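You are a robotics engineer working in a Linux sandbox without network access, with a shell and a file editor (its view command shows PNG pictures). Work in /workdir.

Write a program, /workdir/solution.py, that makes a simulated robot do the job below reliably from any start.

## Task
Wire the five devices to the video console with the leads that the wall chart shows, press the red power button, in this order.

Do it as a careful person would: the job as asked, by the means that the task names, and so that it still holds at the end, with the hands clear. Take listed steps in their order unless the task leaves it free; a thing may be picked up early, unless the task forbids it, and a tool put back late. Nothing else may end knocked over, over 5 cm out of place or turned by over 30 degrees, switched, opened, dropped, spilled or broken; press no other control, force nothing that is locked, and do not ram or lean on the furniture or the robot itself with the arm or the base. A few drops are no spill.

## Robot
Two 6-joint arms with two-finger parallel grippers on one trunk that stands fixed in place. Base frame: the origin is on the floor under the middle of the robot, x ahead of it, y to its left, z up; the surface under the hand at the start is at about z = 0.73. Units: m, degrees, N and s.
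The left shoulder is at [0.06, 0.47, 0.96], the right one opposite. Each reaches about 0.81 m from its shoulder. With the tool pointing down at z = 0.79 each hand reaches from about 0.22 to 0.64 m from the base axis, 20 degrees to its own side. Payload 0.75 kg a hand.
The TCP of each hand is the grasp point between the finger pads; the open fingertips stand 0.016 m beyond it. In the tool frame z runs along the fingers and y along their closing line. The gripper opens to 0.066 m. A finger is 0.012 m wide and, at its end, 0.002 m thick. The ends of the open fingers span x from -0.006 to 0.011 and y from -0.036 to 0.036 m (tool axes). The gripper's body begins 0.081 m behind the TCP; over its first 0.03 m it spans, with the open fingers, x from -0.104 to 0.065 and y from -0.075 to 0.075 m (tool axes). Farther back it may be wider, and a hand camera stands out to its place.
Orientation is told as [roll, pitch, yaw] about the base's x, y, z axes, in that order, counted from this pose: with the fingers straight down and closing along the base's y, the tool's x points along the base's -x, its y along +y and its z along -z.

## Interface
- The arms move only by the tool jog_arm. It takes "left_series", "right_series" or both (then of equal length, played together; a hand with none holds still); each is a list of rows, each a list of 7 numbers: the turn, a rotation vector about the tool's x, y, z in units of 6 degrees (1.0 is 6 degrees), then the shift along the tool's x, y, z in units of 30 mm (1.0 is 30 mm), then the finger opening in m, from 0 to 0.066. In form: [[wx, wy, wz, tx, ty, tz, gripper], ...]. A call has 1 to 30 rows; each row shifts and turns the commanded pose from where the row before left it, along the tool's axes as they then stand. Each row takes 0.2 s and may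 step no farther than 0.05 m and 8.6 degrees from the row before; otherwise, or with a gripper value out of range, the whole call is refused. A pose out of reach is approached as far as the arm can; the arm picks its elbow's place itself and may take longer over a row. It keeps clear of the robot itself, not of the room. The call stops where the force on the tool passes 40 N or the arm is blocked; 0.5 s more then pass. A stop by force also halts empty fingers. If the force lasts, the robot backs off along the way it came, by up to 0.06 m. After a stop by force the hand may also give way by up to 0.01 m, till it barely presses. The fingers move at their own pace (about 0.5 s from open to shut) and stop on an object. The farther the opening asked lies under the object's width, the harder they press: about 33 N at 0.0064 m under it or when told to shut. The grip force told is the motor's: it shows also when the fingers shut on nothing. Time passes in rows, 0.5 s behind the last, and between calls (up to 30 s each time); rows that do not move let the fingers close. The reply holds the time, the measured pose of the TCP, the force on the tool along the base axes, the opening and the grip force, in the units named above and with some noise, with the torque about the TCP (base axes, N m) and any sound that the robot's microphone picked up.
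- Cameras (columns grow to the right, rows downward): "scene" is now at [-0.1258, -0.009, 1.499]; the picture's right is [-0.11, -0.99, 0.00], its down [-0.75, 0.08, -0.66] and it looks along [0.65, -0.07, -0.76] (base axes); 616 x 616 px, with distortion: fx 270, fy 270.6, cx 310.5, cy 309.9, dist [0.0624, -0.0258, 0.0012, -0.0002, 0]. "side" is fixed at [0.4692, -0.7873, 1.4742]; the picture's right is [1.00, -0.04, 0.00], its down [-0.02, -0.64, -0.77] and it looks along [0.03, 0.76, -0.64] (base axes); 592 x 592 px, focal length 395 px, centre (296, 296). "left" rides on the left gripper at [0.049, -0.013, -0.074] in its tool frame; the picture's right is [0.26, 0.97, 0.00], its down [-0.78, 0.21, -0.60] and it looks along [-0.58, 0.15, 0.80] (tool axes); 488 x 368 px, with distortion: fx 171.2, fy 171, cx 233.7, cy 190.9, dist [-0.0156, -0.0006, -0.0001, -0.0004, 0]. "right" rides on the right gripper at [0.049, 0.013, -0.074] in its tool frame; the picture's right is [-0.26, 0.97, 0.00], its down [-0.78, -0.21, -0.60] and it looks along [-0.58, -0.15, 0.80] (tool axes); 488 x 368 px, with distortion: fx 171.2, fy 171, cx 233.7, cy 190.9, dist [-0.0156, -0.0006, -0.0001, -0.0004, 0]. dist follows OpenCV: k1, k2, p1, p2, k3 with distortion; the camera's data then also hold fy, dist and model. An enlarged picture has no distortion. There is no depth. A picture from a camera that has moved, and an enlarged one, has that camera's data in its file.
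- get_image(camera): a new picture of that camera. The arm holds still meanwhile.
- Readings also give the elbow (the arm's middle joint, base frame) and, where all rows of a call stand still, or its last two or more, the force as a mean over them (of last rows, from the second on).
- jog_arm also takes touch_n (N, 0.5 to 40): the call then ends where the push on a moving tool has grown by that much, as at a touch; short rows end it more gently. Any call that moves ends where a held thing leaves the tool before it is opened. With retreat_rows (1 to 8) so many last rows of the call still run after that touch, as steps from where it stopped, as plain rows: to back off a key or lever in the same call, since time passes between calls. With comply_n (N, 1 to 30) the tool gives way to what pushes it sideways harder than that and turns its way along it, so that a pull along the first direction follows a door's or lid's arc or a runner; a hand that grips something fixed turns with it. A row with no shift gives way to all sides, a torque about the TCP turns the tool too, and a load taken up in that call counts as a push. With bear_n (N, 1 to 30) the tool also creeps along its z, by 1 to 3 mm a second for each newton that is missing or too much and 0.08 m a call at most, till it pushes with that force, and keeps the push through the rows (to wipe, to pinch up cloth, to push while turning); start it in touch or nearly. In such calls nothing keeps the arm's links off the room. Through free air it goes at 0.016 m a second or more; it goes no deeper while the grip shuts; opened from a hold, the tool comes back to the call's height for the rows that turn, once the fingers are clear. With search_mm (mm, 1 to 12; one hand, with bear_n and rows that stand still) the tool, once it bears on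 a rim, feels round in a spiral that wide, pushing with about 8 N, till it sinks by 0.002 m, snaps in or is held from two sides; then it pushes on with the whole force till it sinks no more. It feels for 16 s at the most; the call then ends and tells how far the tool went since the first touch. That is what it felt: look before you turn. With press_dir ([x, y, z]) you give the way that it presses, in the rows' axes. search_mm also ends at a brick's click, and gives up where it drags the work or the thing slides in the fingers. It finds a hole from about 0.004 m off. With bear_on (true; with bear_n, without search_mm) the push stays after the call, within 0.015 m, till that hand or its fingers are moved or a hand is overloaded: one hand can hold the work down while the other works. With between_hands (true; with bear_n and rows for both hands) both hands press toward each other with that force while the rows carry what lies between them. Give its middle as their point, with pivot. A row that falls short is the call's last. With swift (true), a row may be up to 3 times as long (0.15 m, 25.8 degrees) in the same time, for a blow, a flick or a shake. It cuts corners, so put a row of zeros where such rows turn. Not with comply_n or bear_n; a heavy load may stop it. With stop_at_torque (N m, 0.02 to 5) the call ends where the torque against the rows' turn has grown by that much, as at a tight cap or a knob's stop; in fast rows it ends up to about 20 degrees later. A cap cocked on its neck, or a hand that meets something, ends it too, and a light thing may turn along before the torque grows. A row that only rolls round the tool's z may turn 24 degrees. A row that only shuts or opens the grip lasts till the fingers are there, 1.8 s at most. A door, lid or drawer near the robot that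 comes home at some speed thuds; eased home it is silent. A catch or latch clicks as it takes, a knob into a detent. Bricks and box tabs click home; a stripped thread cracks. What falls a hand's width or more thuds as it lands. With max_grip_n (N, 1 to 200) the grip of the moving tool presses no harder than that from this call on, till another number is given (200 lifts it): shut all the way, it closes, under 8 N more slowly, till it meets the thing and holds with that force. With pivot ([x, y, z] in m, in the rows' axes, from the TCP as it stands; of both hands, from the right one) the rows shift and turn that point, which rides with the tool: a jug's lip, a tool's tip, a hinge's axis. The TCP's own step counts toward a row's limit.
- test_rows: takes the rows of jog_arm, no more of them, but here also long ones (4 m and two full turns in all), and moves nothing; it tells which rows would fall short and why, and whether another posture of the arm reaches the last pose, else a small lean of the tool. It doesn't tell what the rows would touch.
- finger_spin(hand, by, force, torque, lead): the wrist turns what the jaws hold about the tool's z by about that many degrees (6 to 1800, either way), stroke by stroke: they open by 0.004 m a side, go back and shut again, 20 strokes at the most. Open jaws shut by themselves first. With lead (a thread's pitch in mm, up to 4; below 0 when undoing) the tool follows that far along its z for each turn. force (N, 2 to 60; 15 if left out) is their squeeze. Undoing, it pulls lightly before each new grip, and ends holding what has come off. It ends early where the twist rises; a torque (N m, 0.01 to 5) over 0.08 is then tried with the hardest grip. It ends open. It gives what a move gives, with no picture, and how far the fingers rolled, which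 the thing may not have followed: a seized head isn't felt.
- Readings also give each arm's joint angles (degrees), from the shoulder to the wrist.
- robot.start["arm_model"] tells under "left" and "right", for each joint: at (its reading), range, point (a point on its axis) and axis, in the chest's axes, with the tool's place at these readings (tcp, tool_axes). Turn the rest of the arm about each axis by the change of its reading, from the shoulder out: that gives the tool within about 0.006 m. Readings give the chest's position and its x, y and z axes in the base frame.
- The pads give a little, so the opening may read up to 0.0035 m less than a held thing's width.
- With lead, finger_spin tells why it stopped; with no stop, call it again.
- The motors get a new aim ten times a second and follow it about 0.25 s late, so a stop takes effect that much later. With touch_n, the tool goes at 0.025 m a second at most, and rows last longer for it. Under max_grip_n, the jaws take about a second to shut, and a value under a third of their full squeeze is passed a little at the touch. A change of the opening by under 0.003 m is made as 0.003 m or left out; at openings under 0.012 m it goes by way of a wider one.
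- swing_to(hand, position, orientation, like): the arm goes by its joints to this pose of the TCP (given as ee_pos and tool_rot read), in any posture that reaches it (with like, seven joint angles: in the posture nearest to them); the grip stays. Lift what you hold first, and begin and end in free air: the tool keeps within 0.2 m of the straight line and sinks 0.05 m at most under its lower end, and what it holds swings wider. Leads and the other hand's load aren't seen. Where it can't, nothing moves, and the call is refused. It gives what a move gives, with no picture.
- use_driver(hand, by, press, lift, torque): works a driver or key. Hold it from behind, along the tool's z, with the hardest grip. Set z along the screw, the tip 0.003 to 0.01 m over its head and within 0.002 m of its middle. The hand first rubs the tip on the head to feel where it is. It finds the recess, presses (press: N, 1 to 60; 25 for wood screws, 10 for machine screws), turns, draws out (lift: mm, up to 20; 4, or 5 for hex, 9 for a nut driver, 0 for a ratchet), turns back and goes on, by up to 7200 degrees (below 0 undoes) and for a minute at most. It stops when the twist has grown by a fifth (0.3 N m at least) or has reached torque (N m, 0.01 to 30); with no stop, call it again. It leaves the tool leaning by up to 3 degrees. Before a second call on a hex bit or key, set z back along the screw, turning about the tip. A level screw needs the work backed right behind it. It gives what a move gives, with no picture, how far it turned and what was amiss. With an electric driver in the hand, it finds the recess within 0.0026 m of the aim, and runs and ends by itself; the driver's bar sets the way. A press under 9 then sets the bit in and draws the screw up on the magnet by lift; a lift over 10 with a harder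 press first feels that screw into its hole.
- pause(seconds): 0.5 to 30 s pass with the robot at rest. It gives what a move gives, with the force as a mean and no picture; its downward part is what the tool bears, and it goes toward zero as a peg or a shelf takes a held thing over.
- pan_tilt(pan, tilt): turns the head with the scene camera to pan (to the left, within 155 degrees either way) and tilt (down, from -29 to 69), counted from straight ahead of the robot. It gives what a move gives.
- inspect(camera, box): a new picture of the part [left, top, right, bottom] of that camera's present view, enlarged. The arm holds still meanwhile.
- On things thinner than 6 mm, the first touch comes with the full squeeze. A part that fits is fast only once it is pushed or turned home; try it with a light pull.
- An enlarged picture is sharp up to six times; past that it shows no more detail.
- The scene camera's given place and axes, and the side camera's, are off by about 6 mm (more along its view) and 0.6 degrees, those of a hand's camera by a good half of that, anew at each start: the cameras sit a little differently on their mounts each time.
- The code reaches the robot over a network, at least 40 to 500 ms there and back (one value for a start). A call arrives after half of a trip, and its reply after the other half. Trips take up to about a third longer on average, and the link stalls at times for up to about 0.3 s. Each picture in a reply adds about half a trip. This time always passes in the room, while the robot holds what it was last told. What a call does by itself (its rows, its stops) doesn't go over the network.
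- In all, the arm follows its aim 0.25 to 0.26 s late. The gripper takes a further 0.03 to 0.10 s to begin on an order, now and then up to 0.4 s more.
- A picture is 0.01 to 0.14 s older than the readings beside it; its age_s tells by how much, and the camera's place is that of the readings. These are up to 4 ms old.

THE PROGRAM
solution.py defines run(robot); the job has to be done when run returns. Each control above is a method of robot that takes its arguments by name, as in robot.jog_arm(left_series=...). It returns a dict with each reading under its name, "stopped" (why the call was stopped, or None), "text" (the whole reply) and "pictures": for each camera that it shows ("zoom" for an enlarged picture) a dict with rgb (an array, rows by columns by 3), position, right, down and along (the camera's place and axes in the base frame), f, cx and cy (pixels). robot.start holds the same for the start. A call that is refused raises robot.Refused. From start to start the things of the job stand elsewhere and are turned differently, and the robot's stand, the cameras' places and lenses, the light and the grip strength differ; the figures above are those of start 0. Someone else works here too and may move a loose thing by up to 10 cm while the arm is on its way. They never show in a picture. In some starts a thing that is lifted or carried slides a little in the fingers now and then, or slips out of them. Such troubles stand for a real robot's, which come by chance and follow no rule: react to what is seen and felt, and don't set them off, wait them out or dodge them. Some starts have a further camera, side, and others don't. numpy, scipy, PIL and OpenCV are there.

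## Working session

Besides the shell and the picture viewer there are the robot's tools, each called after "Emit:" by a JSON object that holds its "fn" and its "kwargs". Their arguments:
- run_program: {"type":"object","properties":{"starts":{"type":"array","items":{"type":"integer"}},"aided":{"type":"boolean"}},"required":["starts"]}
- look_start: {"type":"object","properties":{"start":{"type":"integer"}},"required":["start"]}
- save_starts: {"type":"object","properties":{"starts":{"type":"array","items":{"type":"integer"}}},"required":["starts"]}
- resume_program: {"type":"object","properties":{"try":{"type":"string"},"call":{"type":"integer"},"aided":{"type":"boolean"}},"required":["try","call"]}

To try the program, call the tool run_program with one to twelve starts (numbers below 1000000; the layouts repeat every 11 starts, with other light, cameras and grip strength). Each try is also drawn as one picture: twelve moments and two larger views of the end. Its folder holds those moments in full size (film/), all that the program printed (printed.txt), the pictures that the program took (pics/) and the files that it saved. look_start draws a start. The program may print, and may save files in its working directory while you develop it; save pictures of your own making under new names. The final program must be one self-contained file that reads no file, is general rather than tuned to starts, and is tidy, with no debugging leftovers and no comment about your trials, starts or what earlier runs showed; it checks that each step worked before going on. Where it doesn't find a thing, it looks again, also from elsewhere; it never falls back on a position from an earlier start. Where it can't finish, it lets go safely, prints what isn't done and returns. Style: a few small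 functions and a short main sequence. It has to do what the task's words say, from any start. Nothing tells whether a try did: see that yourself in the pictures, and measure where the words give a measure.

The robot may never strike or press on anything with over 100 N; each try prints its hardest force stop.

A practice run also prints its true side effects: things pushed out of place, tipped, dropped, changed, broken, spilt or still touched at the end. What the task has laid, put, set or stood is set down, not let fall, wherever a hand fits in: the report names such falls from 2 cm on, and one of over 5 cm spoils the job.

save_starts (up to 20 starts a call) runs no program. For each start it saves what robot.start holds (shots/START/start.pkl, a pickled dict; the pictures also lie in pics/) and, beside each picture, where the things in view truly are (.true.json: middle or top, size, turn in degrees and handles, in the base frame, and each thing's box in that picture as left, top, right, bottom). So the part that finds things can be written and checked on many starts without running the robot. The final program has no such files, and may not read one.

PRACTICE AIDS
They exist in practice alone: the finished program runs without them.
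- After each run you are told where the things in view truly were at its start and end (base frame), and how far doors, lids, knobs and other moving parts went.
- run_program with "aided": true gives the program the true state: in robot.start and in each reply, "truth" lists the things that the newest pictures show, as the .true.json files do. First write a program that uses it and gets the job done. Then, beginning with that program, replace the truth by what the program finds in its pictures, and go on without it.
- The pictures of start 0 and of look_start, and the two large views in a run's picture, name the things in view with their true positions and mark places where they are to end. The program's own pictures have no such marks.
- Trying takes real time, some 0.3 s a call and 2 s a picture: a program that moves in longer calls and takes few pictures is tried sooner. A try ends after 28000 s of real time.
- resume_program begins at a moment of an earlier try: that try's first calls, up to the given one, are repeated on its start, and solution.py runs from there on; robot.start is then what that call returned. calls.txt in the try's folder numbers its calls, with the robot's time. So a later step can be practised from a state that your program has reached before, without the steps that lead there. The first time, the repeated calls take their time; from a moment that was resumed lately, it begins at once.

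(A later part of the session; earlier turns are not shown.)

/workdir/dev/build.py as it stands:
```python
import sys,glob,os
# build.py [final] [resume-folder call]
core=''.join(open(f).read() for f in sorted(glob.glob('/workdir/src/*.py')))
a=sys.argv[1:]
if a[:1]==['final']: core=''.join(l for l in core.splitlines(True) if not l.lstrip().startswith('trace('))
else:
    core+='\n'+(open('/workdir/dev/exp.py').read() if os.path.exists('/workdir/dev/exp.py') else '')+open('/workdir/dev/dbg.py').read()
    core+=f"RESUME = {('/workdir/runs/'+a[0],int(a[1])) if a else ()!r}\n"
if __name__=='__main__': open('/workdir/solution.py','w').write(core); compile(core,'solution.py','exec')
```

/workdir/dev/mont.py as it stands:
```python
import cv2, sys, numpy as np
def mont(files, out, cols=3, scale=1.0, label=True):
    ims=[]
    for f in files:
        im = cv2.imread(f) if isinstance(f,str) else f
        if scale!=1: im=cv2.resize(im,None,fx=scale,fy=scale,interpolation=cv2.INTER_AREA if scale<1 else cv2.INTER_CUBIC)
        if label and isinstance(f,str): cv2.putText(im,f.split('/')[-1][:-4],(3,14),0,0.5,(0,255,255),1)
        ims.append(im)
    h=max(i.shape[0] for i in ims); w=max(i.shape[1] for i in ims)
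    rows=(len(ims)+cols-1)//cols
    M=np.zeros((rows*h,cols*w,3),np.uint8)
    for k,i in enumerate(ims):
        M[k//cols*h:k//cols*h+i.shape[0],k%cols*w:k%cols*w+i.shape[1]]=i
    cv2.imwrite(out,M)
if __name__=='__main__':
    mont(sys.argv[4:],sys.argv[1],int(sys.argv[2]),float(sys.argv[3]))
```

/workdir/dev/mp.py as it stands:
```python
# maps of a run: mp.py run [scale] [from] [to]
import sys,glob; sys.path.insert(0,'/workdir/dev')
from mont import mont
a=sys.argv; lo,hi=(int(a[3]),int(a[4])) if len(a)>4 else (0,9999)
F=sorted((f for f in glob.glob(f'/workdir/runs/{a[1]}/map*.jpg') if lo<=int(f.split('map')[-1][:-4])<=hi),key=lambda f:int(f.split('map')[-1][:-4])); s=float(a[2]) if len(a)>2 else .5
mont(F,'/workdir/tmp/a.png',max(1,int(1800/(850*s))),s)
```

View /workdir/tmp/a.png

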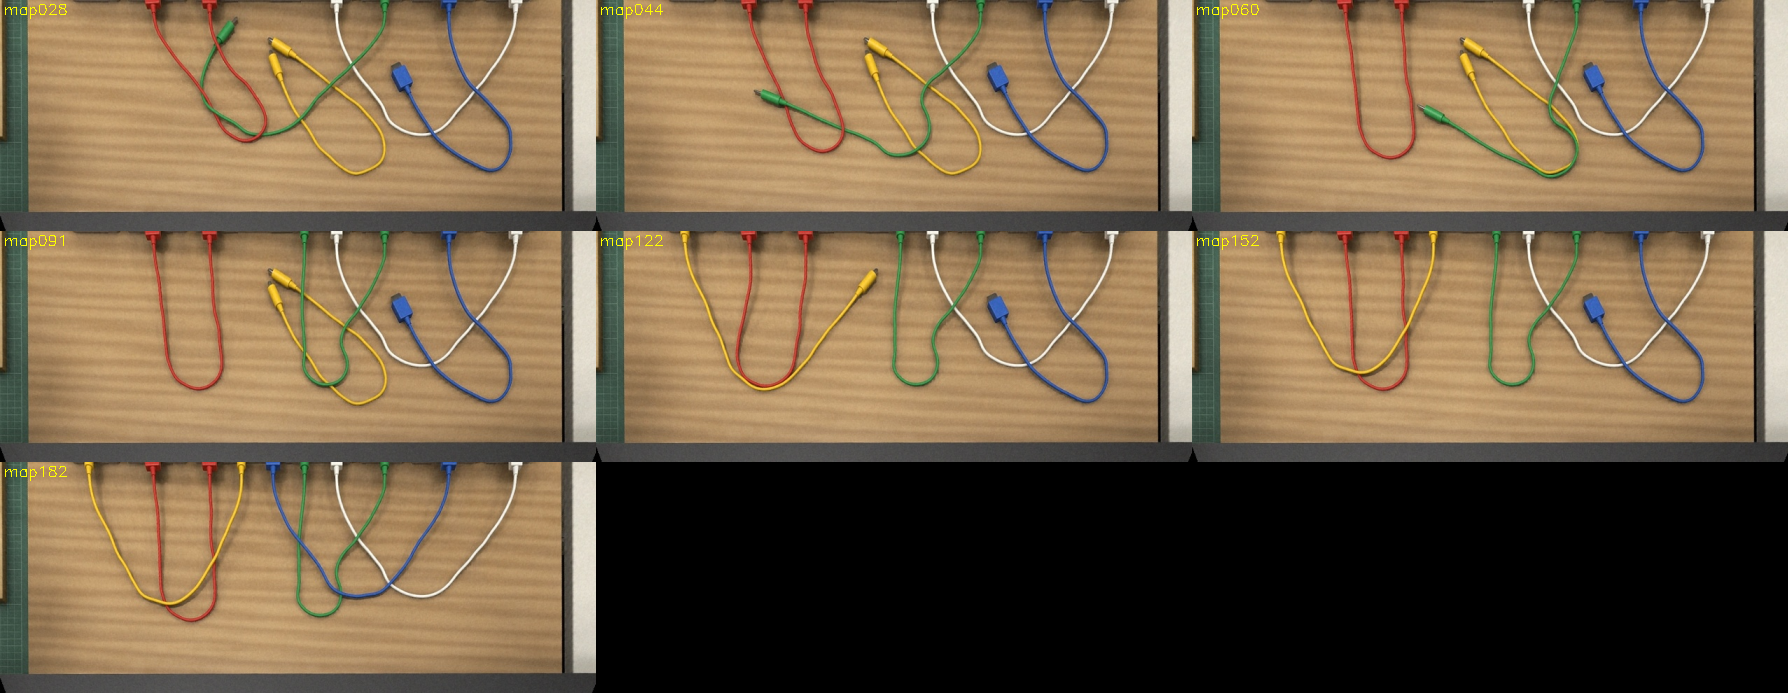

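```bash
cd /workdir && python3 dev/build.py && cp -r src tmp/src_022 && tail -1 solution.py
```

```text
RESUME = ()
```

Emit:
{"fn": "run_program", "kwargs": {"starts": [56,48,24,67,59,35]}}

```text
start 56: the program ran to its end; ended at 3083 s after 1331 calls; force stops 0; side effects: none; picture: runs/022_start56/film.png
truly, at the start (base frame, m): yellow lead middle [0.323, -0.09, 0.732]; yellow plug middle [0.422, -0.006, 0.736], turned -66.0 degrees; yellow plug middle [0.452, -0.072, 0.736], turned -66.0 degrees; red lead middle [0.301, 0.128, 0.734]; red plug middle [0.385, 0.228, 0.736], turned -56.0 degrees; red plug middle [0.425, 0.167, 0.736], turned -56.0 degrees; green lead middle [0.335, 0.144, 0.733]; green plug middle [0.466, 0.112, 0.736], turned -120.0 degrees; green plug middle [0.426, 0.05, 0.736], turned -115.0 degrees; blue lead middle [0.311, -0.323, 0.732]; blue plug middle [0.435, -0.29, 0.735], turned -83.0 degrees; blue plug middle [0.436, -0.362, 0.735], turned -95.0 degrees; white lead middle [0.316, -0.229, 0.732]; white plug middle [0.421, -0.153, 0.735], turned -68.0 degrees; white plug middle [0.447, -0.22, 0.735], turned -70.0 degrees; red power button middle [0.591, -0.063, 0.789], slid to -0.0 (shut 0.0, open 0.003)
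truly, at the end (base frame, m): yellow lead middle [0.395, 0.157, 0.745]; yellow plug middle [0.511, 0.262, 0.758], turned -90.0 degrees; yellow plug middle [0.511, 0.051, 0.758], turned -90.0 degrees; red lead middle [0.413, 0.075, 0.749]; red plug middle [0.51, 0.175, 0.758], turned -90.0 degrees; red plug middle [0.51, 0.095, 0.758], turned -90.0 degrees; green lead middle [0.41, -0.041, 0.743]; green plug middle [0.513, -0.037, 0.758], turned -90.0 degrees; green plug middle [0.513, -0.148, 0.758], turned -91.0 degrees; blue lead middle [0.399, -0.116, 0.744]; blue plug middle [0.51, 0.007, 0.758], turned -90.0 degrees; blue plug middle [0.51, -0.237, 0.758], turned -90.0 degrees; white lead middle [0.401, -0.206, 0.741]; white plug middle [0.51, -0.082, 0.758], turned -89.0 degrees; white plug middle [0.511, -0.33, 0.758], turned -90.0 degrees; red power button middle [0.591, -0.063, 0.789], slid to -0.0 (shut 0.0, open 0.003)
truly, parts that move: red power button slides from 0 (shut) to 3 (open) mm: -0 at the start, -0 to 2.7 on the way, -0 at the end
The five devices are wired and the console is on.

start 48: the program ran to its end; ended at 1382 s after 563 calls; force stops 1, the hardest at 46 N; side effects: none; picture: runs/022_start48/film.png
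truly, at the start (base frame, m): yellow lead middle [0.343, -0.051, 0.732]; yellow plug middle [0.453, 0.019, 0.736], turned -74.0 degrees; yellow plug middle [0.474, -0.05, 0.736], turned -74.0 degrees; red lead middle [0.317, 0.175, 0.735]; red plug middle [0.411, 0.269, 0.735], turned -60.0 degrees; red plug middle [0.441, 0.202, 0.736], turned -60.0 degrees; green lead middle [0.323, 0.149, 0.733]; green plug middle [0.458, 0.141, 0.736], turned -109.0 degrees; green plug middle [0.43, 0.074, 0.736], turned -105.0 degrees; blue lead middle [0.326, -0.341, 0.732]; blue plug middle [0.447, -0.293, 0.735], turned -85.0 degrees; blue plug middle [0.454, -0.365, 0.735], turned -85.0 degrees; white lead middle [0.309, -0.161, 0.732]; white plug middle [0.436, -0.132, 0.735], turned -93.0 degrees; white plug middle [0.432, -0.204, 0.735], turned -93.0 degrees; red power button middle [0.591, -0.063, 0.789], slid to -0.0 (shut 0.0, open 0.003)
truly, at the end (base frame, m): yellow lead middle [0.396, 0.146, 0.744]; yellow plug middle [0.51, 0.262, 0.759], turned -90.0 degrees; yellow plug middle [0.511, 0.051, 0.758], turned -90.0 degrees; red lead middle [0.418, 0.07, 0.75]; red plug middle [0.51, 0.175, 0.758], turned -89.0 degrees; red plug middle [0.51, 0.095, 0.758], turned -90.0 degrees; green lead middle [0.429, -0.021, 0.749]; green plug middle [0.512, -0.037, 0.758], turned -90.0 degrees; green plug middle [0.511, -0.148, 0.758], turned -91.0 degrees; blue lead middle [0.399, -0.116, 0.745]; blue plug middle [0.51, 0.006, 0.758], turned -89.0 degrees; blue plug middle [0.51, -0.237, 0.758], turned -90.0 degrees; white lead middle [0.401, -0.206, 0.742]; white plug middle [0.51, -0.081, 0.758], turned -90.0 degrees; white plug middle [0.511, -0.33, 0.758], turned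 -90.0 degrees; red power button middle [0.591, -0.063, 0.789], slid to -0.0 (shut 0.0, open 0.003)
truly, parts that move: red power button slides from 0 (shut) to 3 (open) mm: -0 at the start, -0 to 3 on the way, -0 at the end
A step went wrong: the left arm was stopped in row 13 (left hand): the force on the tool passed its limit at 46 N (the readings are from after the stop); the commanded pose is now the measured one.
The five devices are wired and the console is on.

start 24: the program ran to its end; ended at 1778 s after 667 calls; force stops 0; side effects: none; picture: runs/022_start24/film.png
truly, at the start (base frame, m): yellow lead middle [0.331, -0.034, 0.733]; yellow plug middle [0.453, 0.004, 0.736], turned -92.0 degrees; yellow plug middle [0.459, -0.069, 0.736], turned -92.0 degrees; red lead middle [0.344, 0.085, 0.732]; red plug middle [0.431, 0.177, 0.735], turned -62.0 degrees; red plug middle [0.473, 0.119, 0.735], turned -58.0 degrees; green lead middle [0.294, 0.031, 0.734]; green plug middle [0.374, 0.117, 0.736], turned -63.0 degrees; green plug middle [0.426, 0.085, 0.739], turned -56.0 degrees; blue lead middle [0.27, -0.341, 0.732]; blue plug middle [0.352, -0.239, 0.735], turned -55.0 degrees; blue plug middle [0.393, -0.298, 0.735], turned -55.0 degrees; white lead middle [0.327, -0.098, 0.733]; white plug middle [0.432, -0.029, 0.735], turned -78.0 degrees; white plug middle [0.463, -0.103, 0.735], turned -80.0 degrees; red power button middle [0.591, -0.063, 0.789], slid to -0.0 (shut 0.0, open 0.003)
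truly, at the end (base frame, m): yellow lead middle [0.395, 0.155, 0.745]; yellow plug middle [0.511, 0.262, 0.758], turned -90.0 degrees; yellow plug middle [0.511, 0.051, 0.758], turned -90.0 degrees; red lead middle [0.388, 0.132, 0.743]; red plug middle [0.51, 0.095, 0.758], turned 90.0 degrees; red plug middle [0.51, 0.175, 0.758], turned 90.0 degrees; green lead middle [0.411, -0.06, 0.742]; green plug middle [0.513, -0.037, 0.758], turned -90.0 degrees; green plug middle [0.513, -0.148, 0.758], turned -90.0 degrees; blue lead middle [0.4, -0.116, 0.744]; blue plug middle [0.51, 0.007, 0.758], turned -90.0 degrees; blue plug middle [0.51, -0.237, 0.758], turned -90.0 degrees; white lead middle [0.4, -0.206, 0.743]; white plug middle [0.511, -0.081, 0.758], turned -90.0 degrees; white plug middle [0.511, -0.33, 0.758], turned -90.0 degrees; red power button middle [0.591, -0.063, 0.789], slid to -0.0 (shut 0.0, open 0.003)
truly, parts that move: red power button slides from 0 (shut) to 3 (open) mm: -0 at the start, -0 to 1.9 on the way, -0 at the end
The five devices are wired and the console is on.

start 67: the program ran to its end; ended at 1881 s after 832 calls; force stops 1, the hardest at 44 N; side effects: none; picture: runs/022_start67/film.png
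truly, at the start (base frame, m): yellow lead middle [0.323, -0.09, 0.732]; yellow plug middle [0.422, -0.006, 0.736], turned -66.0 degrees; yellow plug middle [0.452, -0.072, 0.736], turned -66.0 degrees; red lead middle [0.301, 0.128, 0.734]; red plug middle [0.385, 0.228, 0.736], turned -56.0 degrees; red plug middle [0.425, 0.167, 0.736], turned -56.0 degrees; green lead middle [0.335, 0.144, 0.733]; green plug middle [0.466, 0.112, 0.736], turned -120.0 degrees; green plug middle [0.426, 0.05, 0.736], turned -115.0 degrees; blue lead middle [0.311, -0.323, 0.732]; blue plug middle [0.435, -0.29, 0.735], turned -83.0 degrees; blue plug middle [0.436, -0.362, 0.735], turned -95.0 degrees; white lead middle [0.316, -0.229, 0.732]; white plug middle [0.421, -0.153, 0.735], turned -68.0 degrees; white plug middle [0.447, -0.22, 0.735], turned -70.0 degrees; red power button middle [0.591, -0.063, 0.789], slid to -0.0 (shut 0.0, open 0.003)
truly, at the end (base frame, m): yellow lead middle [0.396, 0.156, 0.74]; yellow plug middle [0.511, 0.262, 0.758], turned -90.0 degrees; yellow plug middle [0.511, 0.051, 0.758], turned -90.0 degrees; red lead middle [0.439, 0.06, 0.749]; red plug middle [0.51, 0.173, 0.758], turned -85.0 degrees; red plug middle [0.51, 0.095, 0.757], turned -90.0 degrees; green lead middle [0.446, -0.017, 0.752]; green plug middle [0.513, -0.037, 0.758], turned -90.0 degrees; green plug middle [0.513, -0.148, 0.758], turned -91.0 degrees; blue lead middle [0.399, -0.117, 0.746]; blue plug middle [0.511, 0.007, 0.758], turned -90.0 degrees; blue plug middle [0.511, -0.237, 0.758], turned -90.0 degrees; white lead middle [0.401, -0.205, 0.741]; white plug middle [0.51, -0.081, 0.758], turned -89.0 degrees; white plug middle [0.51, -0.33, 0.758], turned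 -90.0 degrees; red power button middle [0.591, -0.063, 0.789], slid to -0.0 (shut 0.0, open 0.003)
truly, parts that move: red power button slides from 0 (shut) to 3 (open) mm: -0 at the start, -0 to 1.3 on the way, -0 at the end
A step went wrong: the red plug is no longer where it lay.
A step went wrong: the red plug is no longer where it lay.
A step went wrong: the fingers shut on nothing.
A step went wrong: the red plug is no longer where it lay.
A step went wrong: the right arm was stopped in row 3 (right hand): the held thing left the tool; the commanded pose is now the measured one.
A step went wrong: the left arm was stopped in row 7 (left hand): the force on the tool passed its limit at 44 N (the readings are from after the stop); the commanded pose is now the measured one.
The five devices are wired and the console is on.

start 59: the program ran to its end; ended at 1423 s after 597 calls; force stops 0; side effects: none; picture: runs/022_start59/film.png
truly, at the start (base frame, m): yellow lead middle [0.343, -0.051, 0.732]; yellow plug middle [0.453, 0.019, 0.736], turned -74.0 degrees; yellow plug middle [0.474, -0.05, 0.736], turned -74.0 degrees; red lead middle [0.317, 0.175, 0.735]; red plug middle [0.411, 0.269, 0.735], turned -59.0 degrees; red plug middle [0.441, 0.202, 0.736], turned -60.0 degrees; green lead middle [0.323, 0.149, 0.733]; green plug middle [0.458, 0.141, 0.736], turned -109.0 degrees; green plug middle [0.43, 0.074, 0.736], turned -105.0 degrees; blue lead middle [0.326, -0.34, 0.732]; blue plug middle [0.448, -0.293, 0.735], turned -85.0 degrees; blue plug middle [0.454, -0.365, 0.735], turned -85.0 degrees; white lead middle [0.309, -0.161, 0.732]; white plug middle [0.436, -0.132, 0.735], turned -93.0 degrees; white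 plug middle [0.432, -0.203, 0.735], turned -93.0 degrees; red power button middle [0.591, -0.063, 0.789], slid to -0.0 (shut 0.0, open 0.003)
truly, at the end (base frame, m): yellow lead middle [0.429, 0.132, 0.751]; yellow plug middle [0.511, 0.262, 0.758], turned 90.0 degrees; yellow plug middle [0.51, 0.051, 0.759], turned 87.0 degrees; red lead middle [0.418, 0.095, 0.751]; red plug middle [0.51, 0.175, 0.758], turned -89.0 degrees; red plug middle [0.51, 0.096, 0.758], turned -91.0 degrees; green lead middle [0.431, -0.021, 0.748]; green plug middle [0.512, -0.037, 0.758], turned -90.0 degrees; green plug middle [0.513, -0.148, 0.758], turned -91.0 degrees; blue lead middle [0.4, -0.116, 0.745]; blue plug middle [0.51, 0.007, 0.758], turned -90.0 degrees; blue plug middle [0.511, -0.237, 0.758], turned -90.0 degrees; white lead middle [0.401, -0.205, 0.742]; white plug middle [0.51, -0.081, 0.758], turned -90.0 degrees; white plug middle [0.511, -0.33, 0.758], turned -90.0 degrees; red power button middle [0.591, -0.063, 0.789], slid to -0.0 (shut 0.0, open 0.003)
truly, parts that move: red power button slides from 0 (shut) to 3 (open) mm: -0 at the start, -0 to 1.6 on the way, -0 at the end
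A step went wrong: the yellow plug has shifted in the fingers.
A step went wrong: the fingers shut on nothing.
The five devices are wired and the console is on.

start 35: the program ran to its end; ended at 1012 s after 429 calls; force stops 0; side effects: none; picture: runs/022_start35/film.png
truly, at the start (base frame, m): yellow lead middle [0.331, -0.034, 0.733]; yellow plug middle [0.453, 0.004, 0.736], turned -92.0 degrees; yellow plug middle [0.459, -0.069, 0.736], turned -92.0 degrees; red lead middle [0.344, 0.085, 0.732]; red plug middle [0.431, 0.177, 0.735], turned -62.0 degrees; red plug middle [0.473, 0.119, 0.735], turned -58.0 degrees; green lead middle [0.294, 0.031, 0.734]; green plug middle [0.374, 0.117, 0.736], turned -63.0 degrees; green plug middle [0.426, 0.085, 0.739], turned -56.0 degrees; blue lead middle [0.27, -0.341, 0.732]; blue plug middle [0.352, -0.239, 0.735], turned -55.0 degrees; blue plug middle [0.393, -0.298, 0.735], turned -55.0 degrees; white lead middle [0.327, -0.098, 0.733]; white plug middle [0.432, -0.029, 0.735], turned -78.0 degrees; white plug middle [0.463, -0.103, 0.735], turned -80.0 degrees; red power button middle [0.591, -0.063, 0.789], slid to -0.0 (shut 0.0, open 0.003)
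truly, at the end (base frame, m): yellow lead middle [0.395, 0.155, 0.745]; yellow plug middle [0.511, 0.262, 0.758], turned -90.0 degrees; yellow plug middle [0.511, 0.051, 0.758], turned -90.0 degrees; red lead middle [0.388, 0.15, 0.742]; red plug middle [0.51, 0.175, 0.758], turned -90.0 degrees; red plug middle [0.51, 0.095, 0.758], turned -90.0 degrees; green lead middle [0.387, -0.095, 0.741]; green plug middle [0.513, -0.037, 0.758], turned -90.0 degrees; green plug middle [0.513, -0.148, 0.758], turned -90.0 degrees; blue lead middle [0.399, -0.115, 0.744]; blue plug middle [0.51, 0.007, 0.757], turned -90.0 degrees; blue plug middle [0.51, -0.237, 0.758], turned -91.0 degrees; white lead middle [0.4, -0.206, 0.743]; white plug middle [0.51, -0.081, 0.757], turned -90.0 degrees; white plug middle [0.511, -0.33, 0.758], turned -90.0 degrees; red power button middle [0.591, -0.063, 0.789], slid to -0.0 (shut 0.0, open 0.003)
truly, parts that move: red power button slides from 0 (shut) to 3 (open) mm: -0 at the start, -0 to 1.7 on the way, -0 at the end
The five devices are wired and the console is on.
```

```bash
cd /workdir; S='s/ s[0-9]+(\[[^]]*\])?//g; s/ t30//; s/ b16//; s/\|[0-9]+N:[-0-9]+//g; s/HEARD HEARD: //g; s/\.[0-9][0-9]( |\])/\1/g; s/ relay//'; for a in 56 48; do python3 dev/sm.py 022 $a | sed -E "$S" | cut -c1-130 | tr -s ' '; done
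```

```text
## 022_start56
 28 rd l (-127,229,33) w18.9 ->[-90,212,36]
 48 yd l (-88,-7,23) w10.5 SNAP
 77 yc l (-67,-66,-58) w10.5 ->[-105,93,0]
 97 yc l (-102,87,-28) w10.5 ->[-135,212,-12]
117 wc r (-87,-155,20) w15.0 SNAP
147 bc r (-74,-296,4) w18.9 ->[-90,-189,0]
167 gd l (-87,38,-25) w10.5 ->[-90,-66,-36]
187 gc l (-46,99,-34) w10.5 ->[-90,-2,-36]
207 rc l (-102,176,40) b19 w18.9 SNAP
237 rd l (-95,204,25) w18.9 SNAP
267 wd r (-59,-228,-6) w14.8 SNAP
308 gd r (-111,-46,-52) t17 w10.7 ->[-105,-42,-36]
328 gd r (-111,-45,-52) t17 w10.7 ->[-105,-41,-36]
348 gd r (-109,-42,-50) t17 w10.5 ->[-105,-39,-36]
368 gd r (-110,-44,-52) t17 w10.5 ->[-105,-40,-36]
388 gd r (-105,-40,-47) t17 w10.5 ->[-105,-37,-36]
408 gd r (-108,-37,-49) t17 w10.7 ->[-105,-42,-36]
428 gd r (-107,-43,-49) t17 w10.7 ->[-105,-40,-36]
448 gd r (-111,-45,-52) t17 w10.5 ->[-105,-41,-36]
468 gd r (-111,-43,-50) t17 w10.7 ->[-105,-40,-36]
488 gd r (-107,-41,-49) t17 w10.5 ->[-105,-38,-36]
508 gd r (-108,-39,-49) t17 w10.7 ->[-105,-44,-36]
528 gd r (-110,-48,-52) t17 w10.7 ->[-105,-44,-36]
548 gd r (-109,-47,-52) t17 w10.7 ->[-105,-43,-36]
568 gd r (-106,-46,-50) t17 w10.7 ->[-105,-43,-36]
588 gd r (-105,-41,-47) t17 w10.7 ->[-105,-38,-36]
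608 gd r (-107,-39,-47) t17 w10.5 ->[-105,-44,-36]
628 gd r (-111,-47,-52) t17 w10.7 ->[-105,-43,-36]
648 bd r (-73,-371,-14) w18.9 SNAP
678 gd r (-107,-45,-49) t17 w10.5 ->[-105,-42,-36]
698 gd r (-107,-44,-50) t17 w10.5 ->[-105,-41,-36]
718 gd r (-108,-44,-52) t17 w10.7 ->[-105,-40,-36]
738 gd r (-106,-42,-49) t17 w10.7 ->[-105,-39,-36]
758 gd r (-108,-42,-50) t17 w10.7 ->[-105,-39,-36]
778 gd r (-111,-44,-52) t17 w10.5 ->[-105,-41,-36]
798 gd r (-109,-44,-50) t17 w10.5 ->[-105,-41,-36]
818 gd r (-109,-46,-50) t17 w10.7 ->[-105,-43,-36]
838 gd r (-106,-45,-49) t17 w10.7 ->[-105,-42,-36]
858 gd r (-106,-45,-49) t17 w10.5 ->[-105,-42,-36]
878 gd r (-111,-49,-55) t17 w10.7 ->[-105,-46,-36]
898 gd r (-111,-50,-54) t17 w10.7 ->[-105,-46,-36]
918 gd r (-107,-49,-52) t17 w10.5 ->[-105,-45,-36]
938 gd r (-110,-50,-54) t17 w10.7 ->[-105,-46,-36]
958 gd r (-110,-51,-55) t17 w10.5 ->[-105,-48,-36]
978 gd r (-113,-55,-56) t17 w10.7 ->[-105,-51,-36]
998 gd r (-109,-54,-54) t17 w10.7 ->[-105,-50,-36]
1018 gd r (-111,-53,-55) t17 w10.7 ->[-105,-50,-36]
1038 gd r (-109,-52,-54) t17 w10.7 ->[-105,-49,-36]
1058 gd r (-111,-54,-55) t17 w10.5 ->[-105,-51,-36]
1078 gd r (-112,-55,-56) t17 w10.7 ->[-105,-51,-36]
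1098 gd r (-113,-57,-58) t17 w10.5 ->[-90,-53,-36]
1118 gd r (-96,-56,-50) t17 w10.5 ->[-90,-53,-36]
1138 gd r (-92,-55,-48) t26 w10.7 SNAP
1168 !tug green console MIC left [-30 -4 21 -11 -28 -42] [-0 0] 0 w2.4
1184 gc l (-77,-44,-80) w10.4 ->[-90,-41,0]
1204 gc r (-85,-57,-42) w10.5 SNAP
1233 yc l (-132,186,-31) t17 w10.7 ->[-90,185,-24]
1253 yc l (-91,186,-23) w10.5 SNAP
1283 bc r (-88,-184,20) w18.9 SNAP
1313 !depths r0.2 r0.0 y0.1 y-0.1 g1.2 g1.5 b1.1 b1.5 w-0.6 w-1.1
1314 button w0.0 CLICK 0N:-0.4 lamp 97 !The five devices are wired and the console is on.
 errands 58 snaps 10 pressed
## 022_start48
 28 yd l (-57,16,17) w10.7 ->[-90,31,24]
 48 wc r (-73,-140,-4) w14.8 ->[-90,-110,0]
 68 yc r (-37,-53,16) w10.4 ->[-105,-5,24]
 88 gd l (-82,63,-15) w10.7 ->[-75,-82,-36]
108 gc l (-32,130,-17) w10.7 ->[-75,-39,-36]
128 rc l (-104,199,62) w18.9 SNAP
159 wd r (-76,-212,-4) w15.2 ->[-105,-270,-36]
179 rd l (-126,239,54) w18.9 SNAP
209 wc r (-84,-114,0) w15.2 SNAP
239 bc r (-62,-299,4) w19.2 ->[-90,-180,24]
259 wd r (-100,-269,-34) w15.2 SNAP
289 gd r (-85,-78,-46) w10.7 SNAP
319 !tug green console MIC left [-52 -34 21 -17 -26 -63] [-0 0] 0 w2.6
335 gc r (-103,-69,-98) t8 w10.7 ->[-90,-55,-12]
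355 gc r (-77,-74,-44) w10.4 SNAP
386 bd r (-54,-372,-9) w18.9 SNAP
416 yd l (-103,30,26) b22 way0 w10.7 !stopped in row 13 (left hand): the force on the tool passed its limit !the left arm was stop
434 yd l (-96,44,20) b50 w2.6 ->[-90,71,36]
454 yd l (-85,64,26) w10.4 SNAP
484 yc l (-20,18,-4) w10.7 SNAP
514 bc r (-95,-182,22) w18.9 SNAP
544 !depths r-0.4 r-0.4 y-0.3 y-0.3 g-0.1 g0.5 b0.9 b0.8 w-0.5 w-0.5
545 button w0.0 0N:-0.3 CLICK 4N:1.6 lamp 102 !The five devices are wired and the console is on.
 errands 20 snaps 10 pressed
```

```bash
cd /workdir && python3 dev/mp.py 022_start56 0.52 0 700
```

```text
(no output)
```

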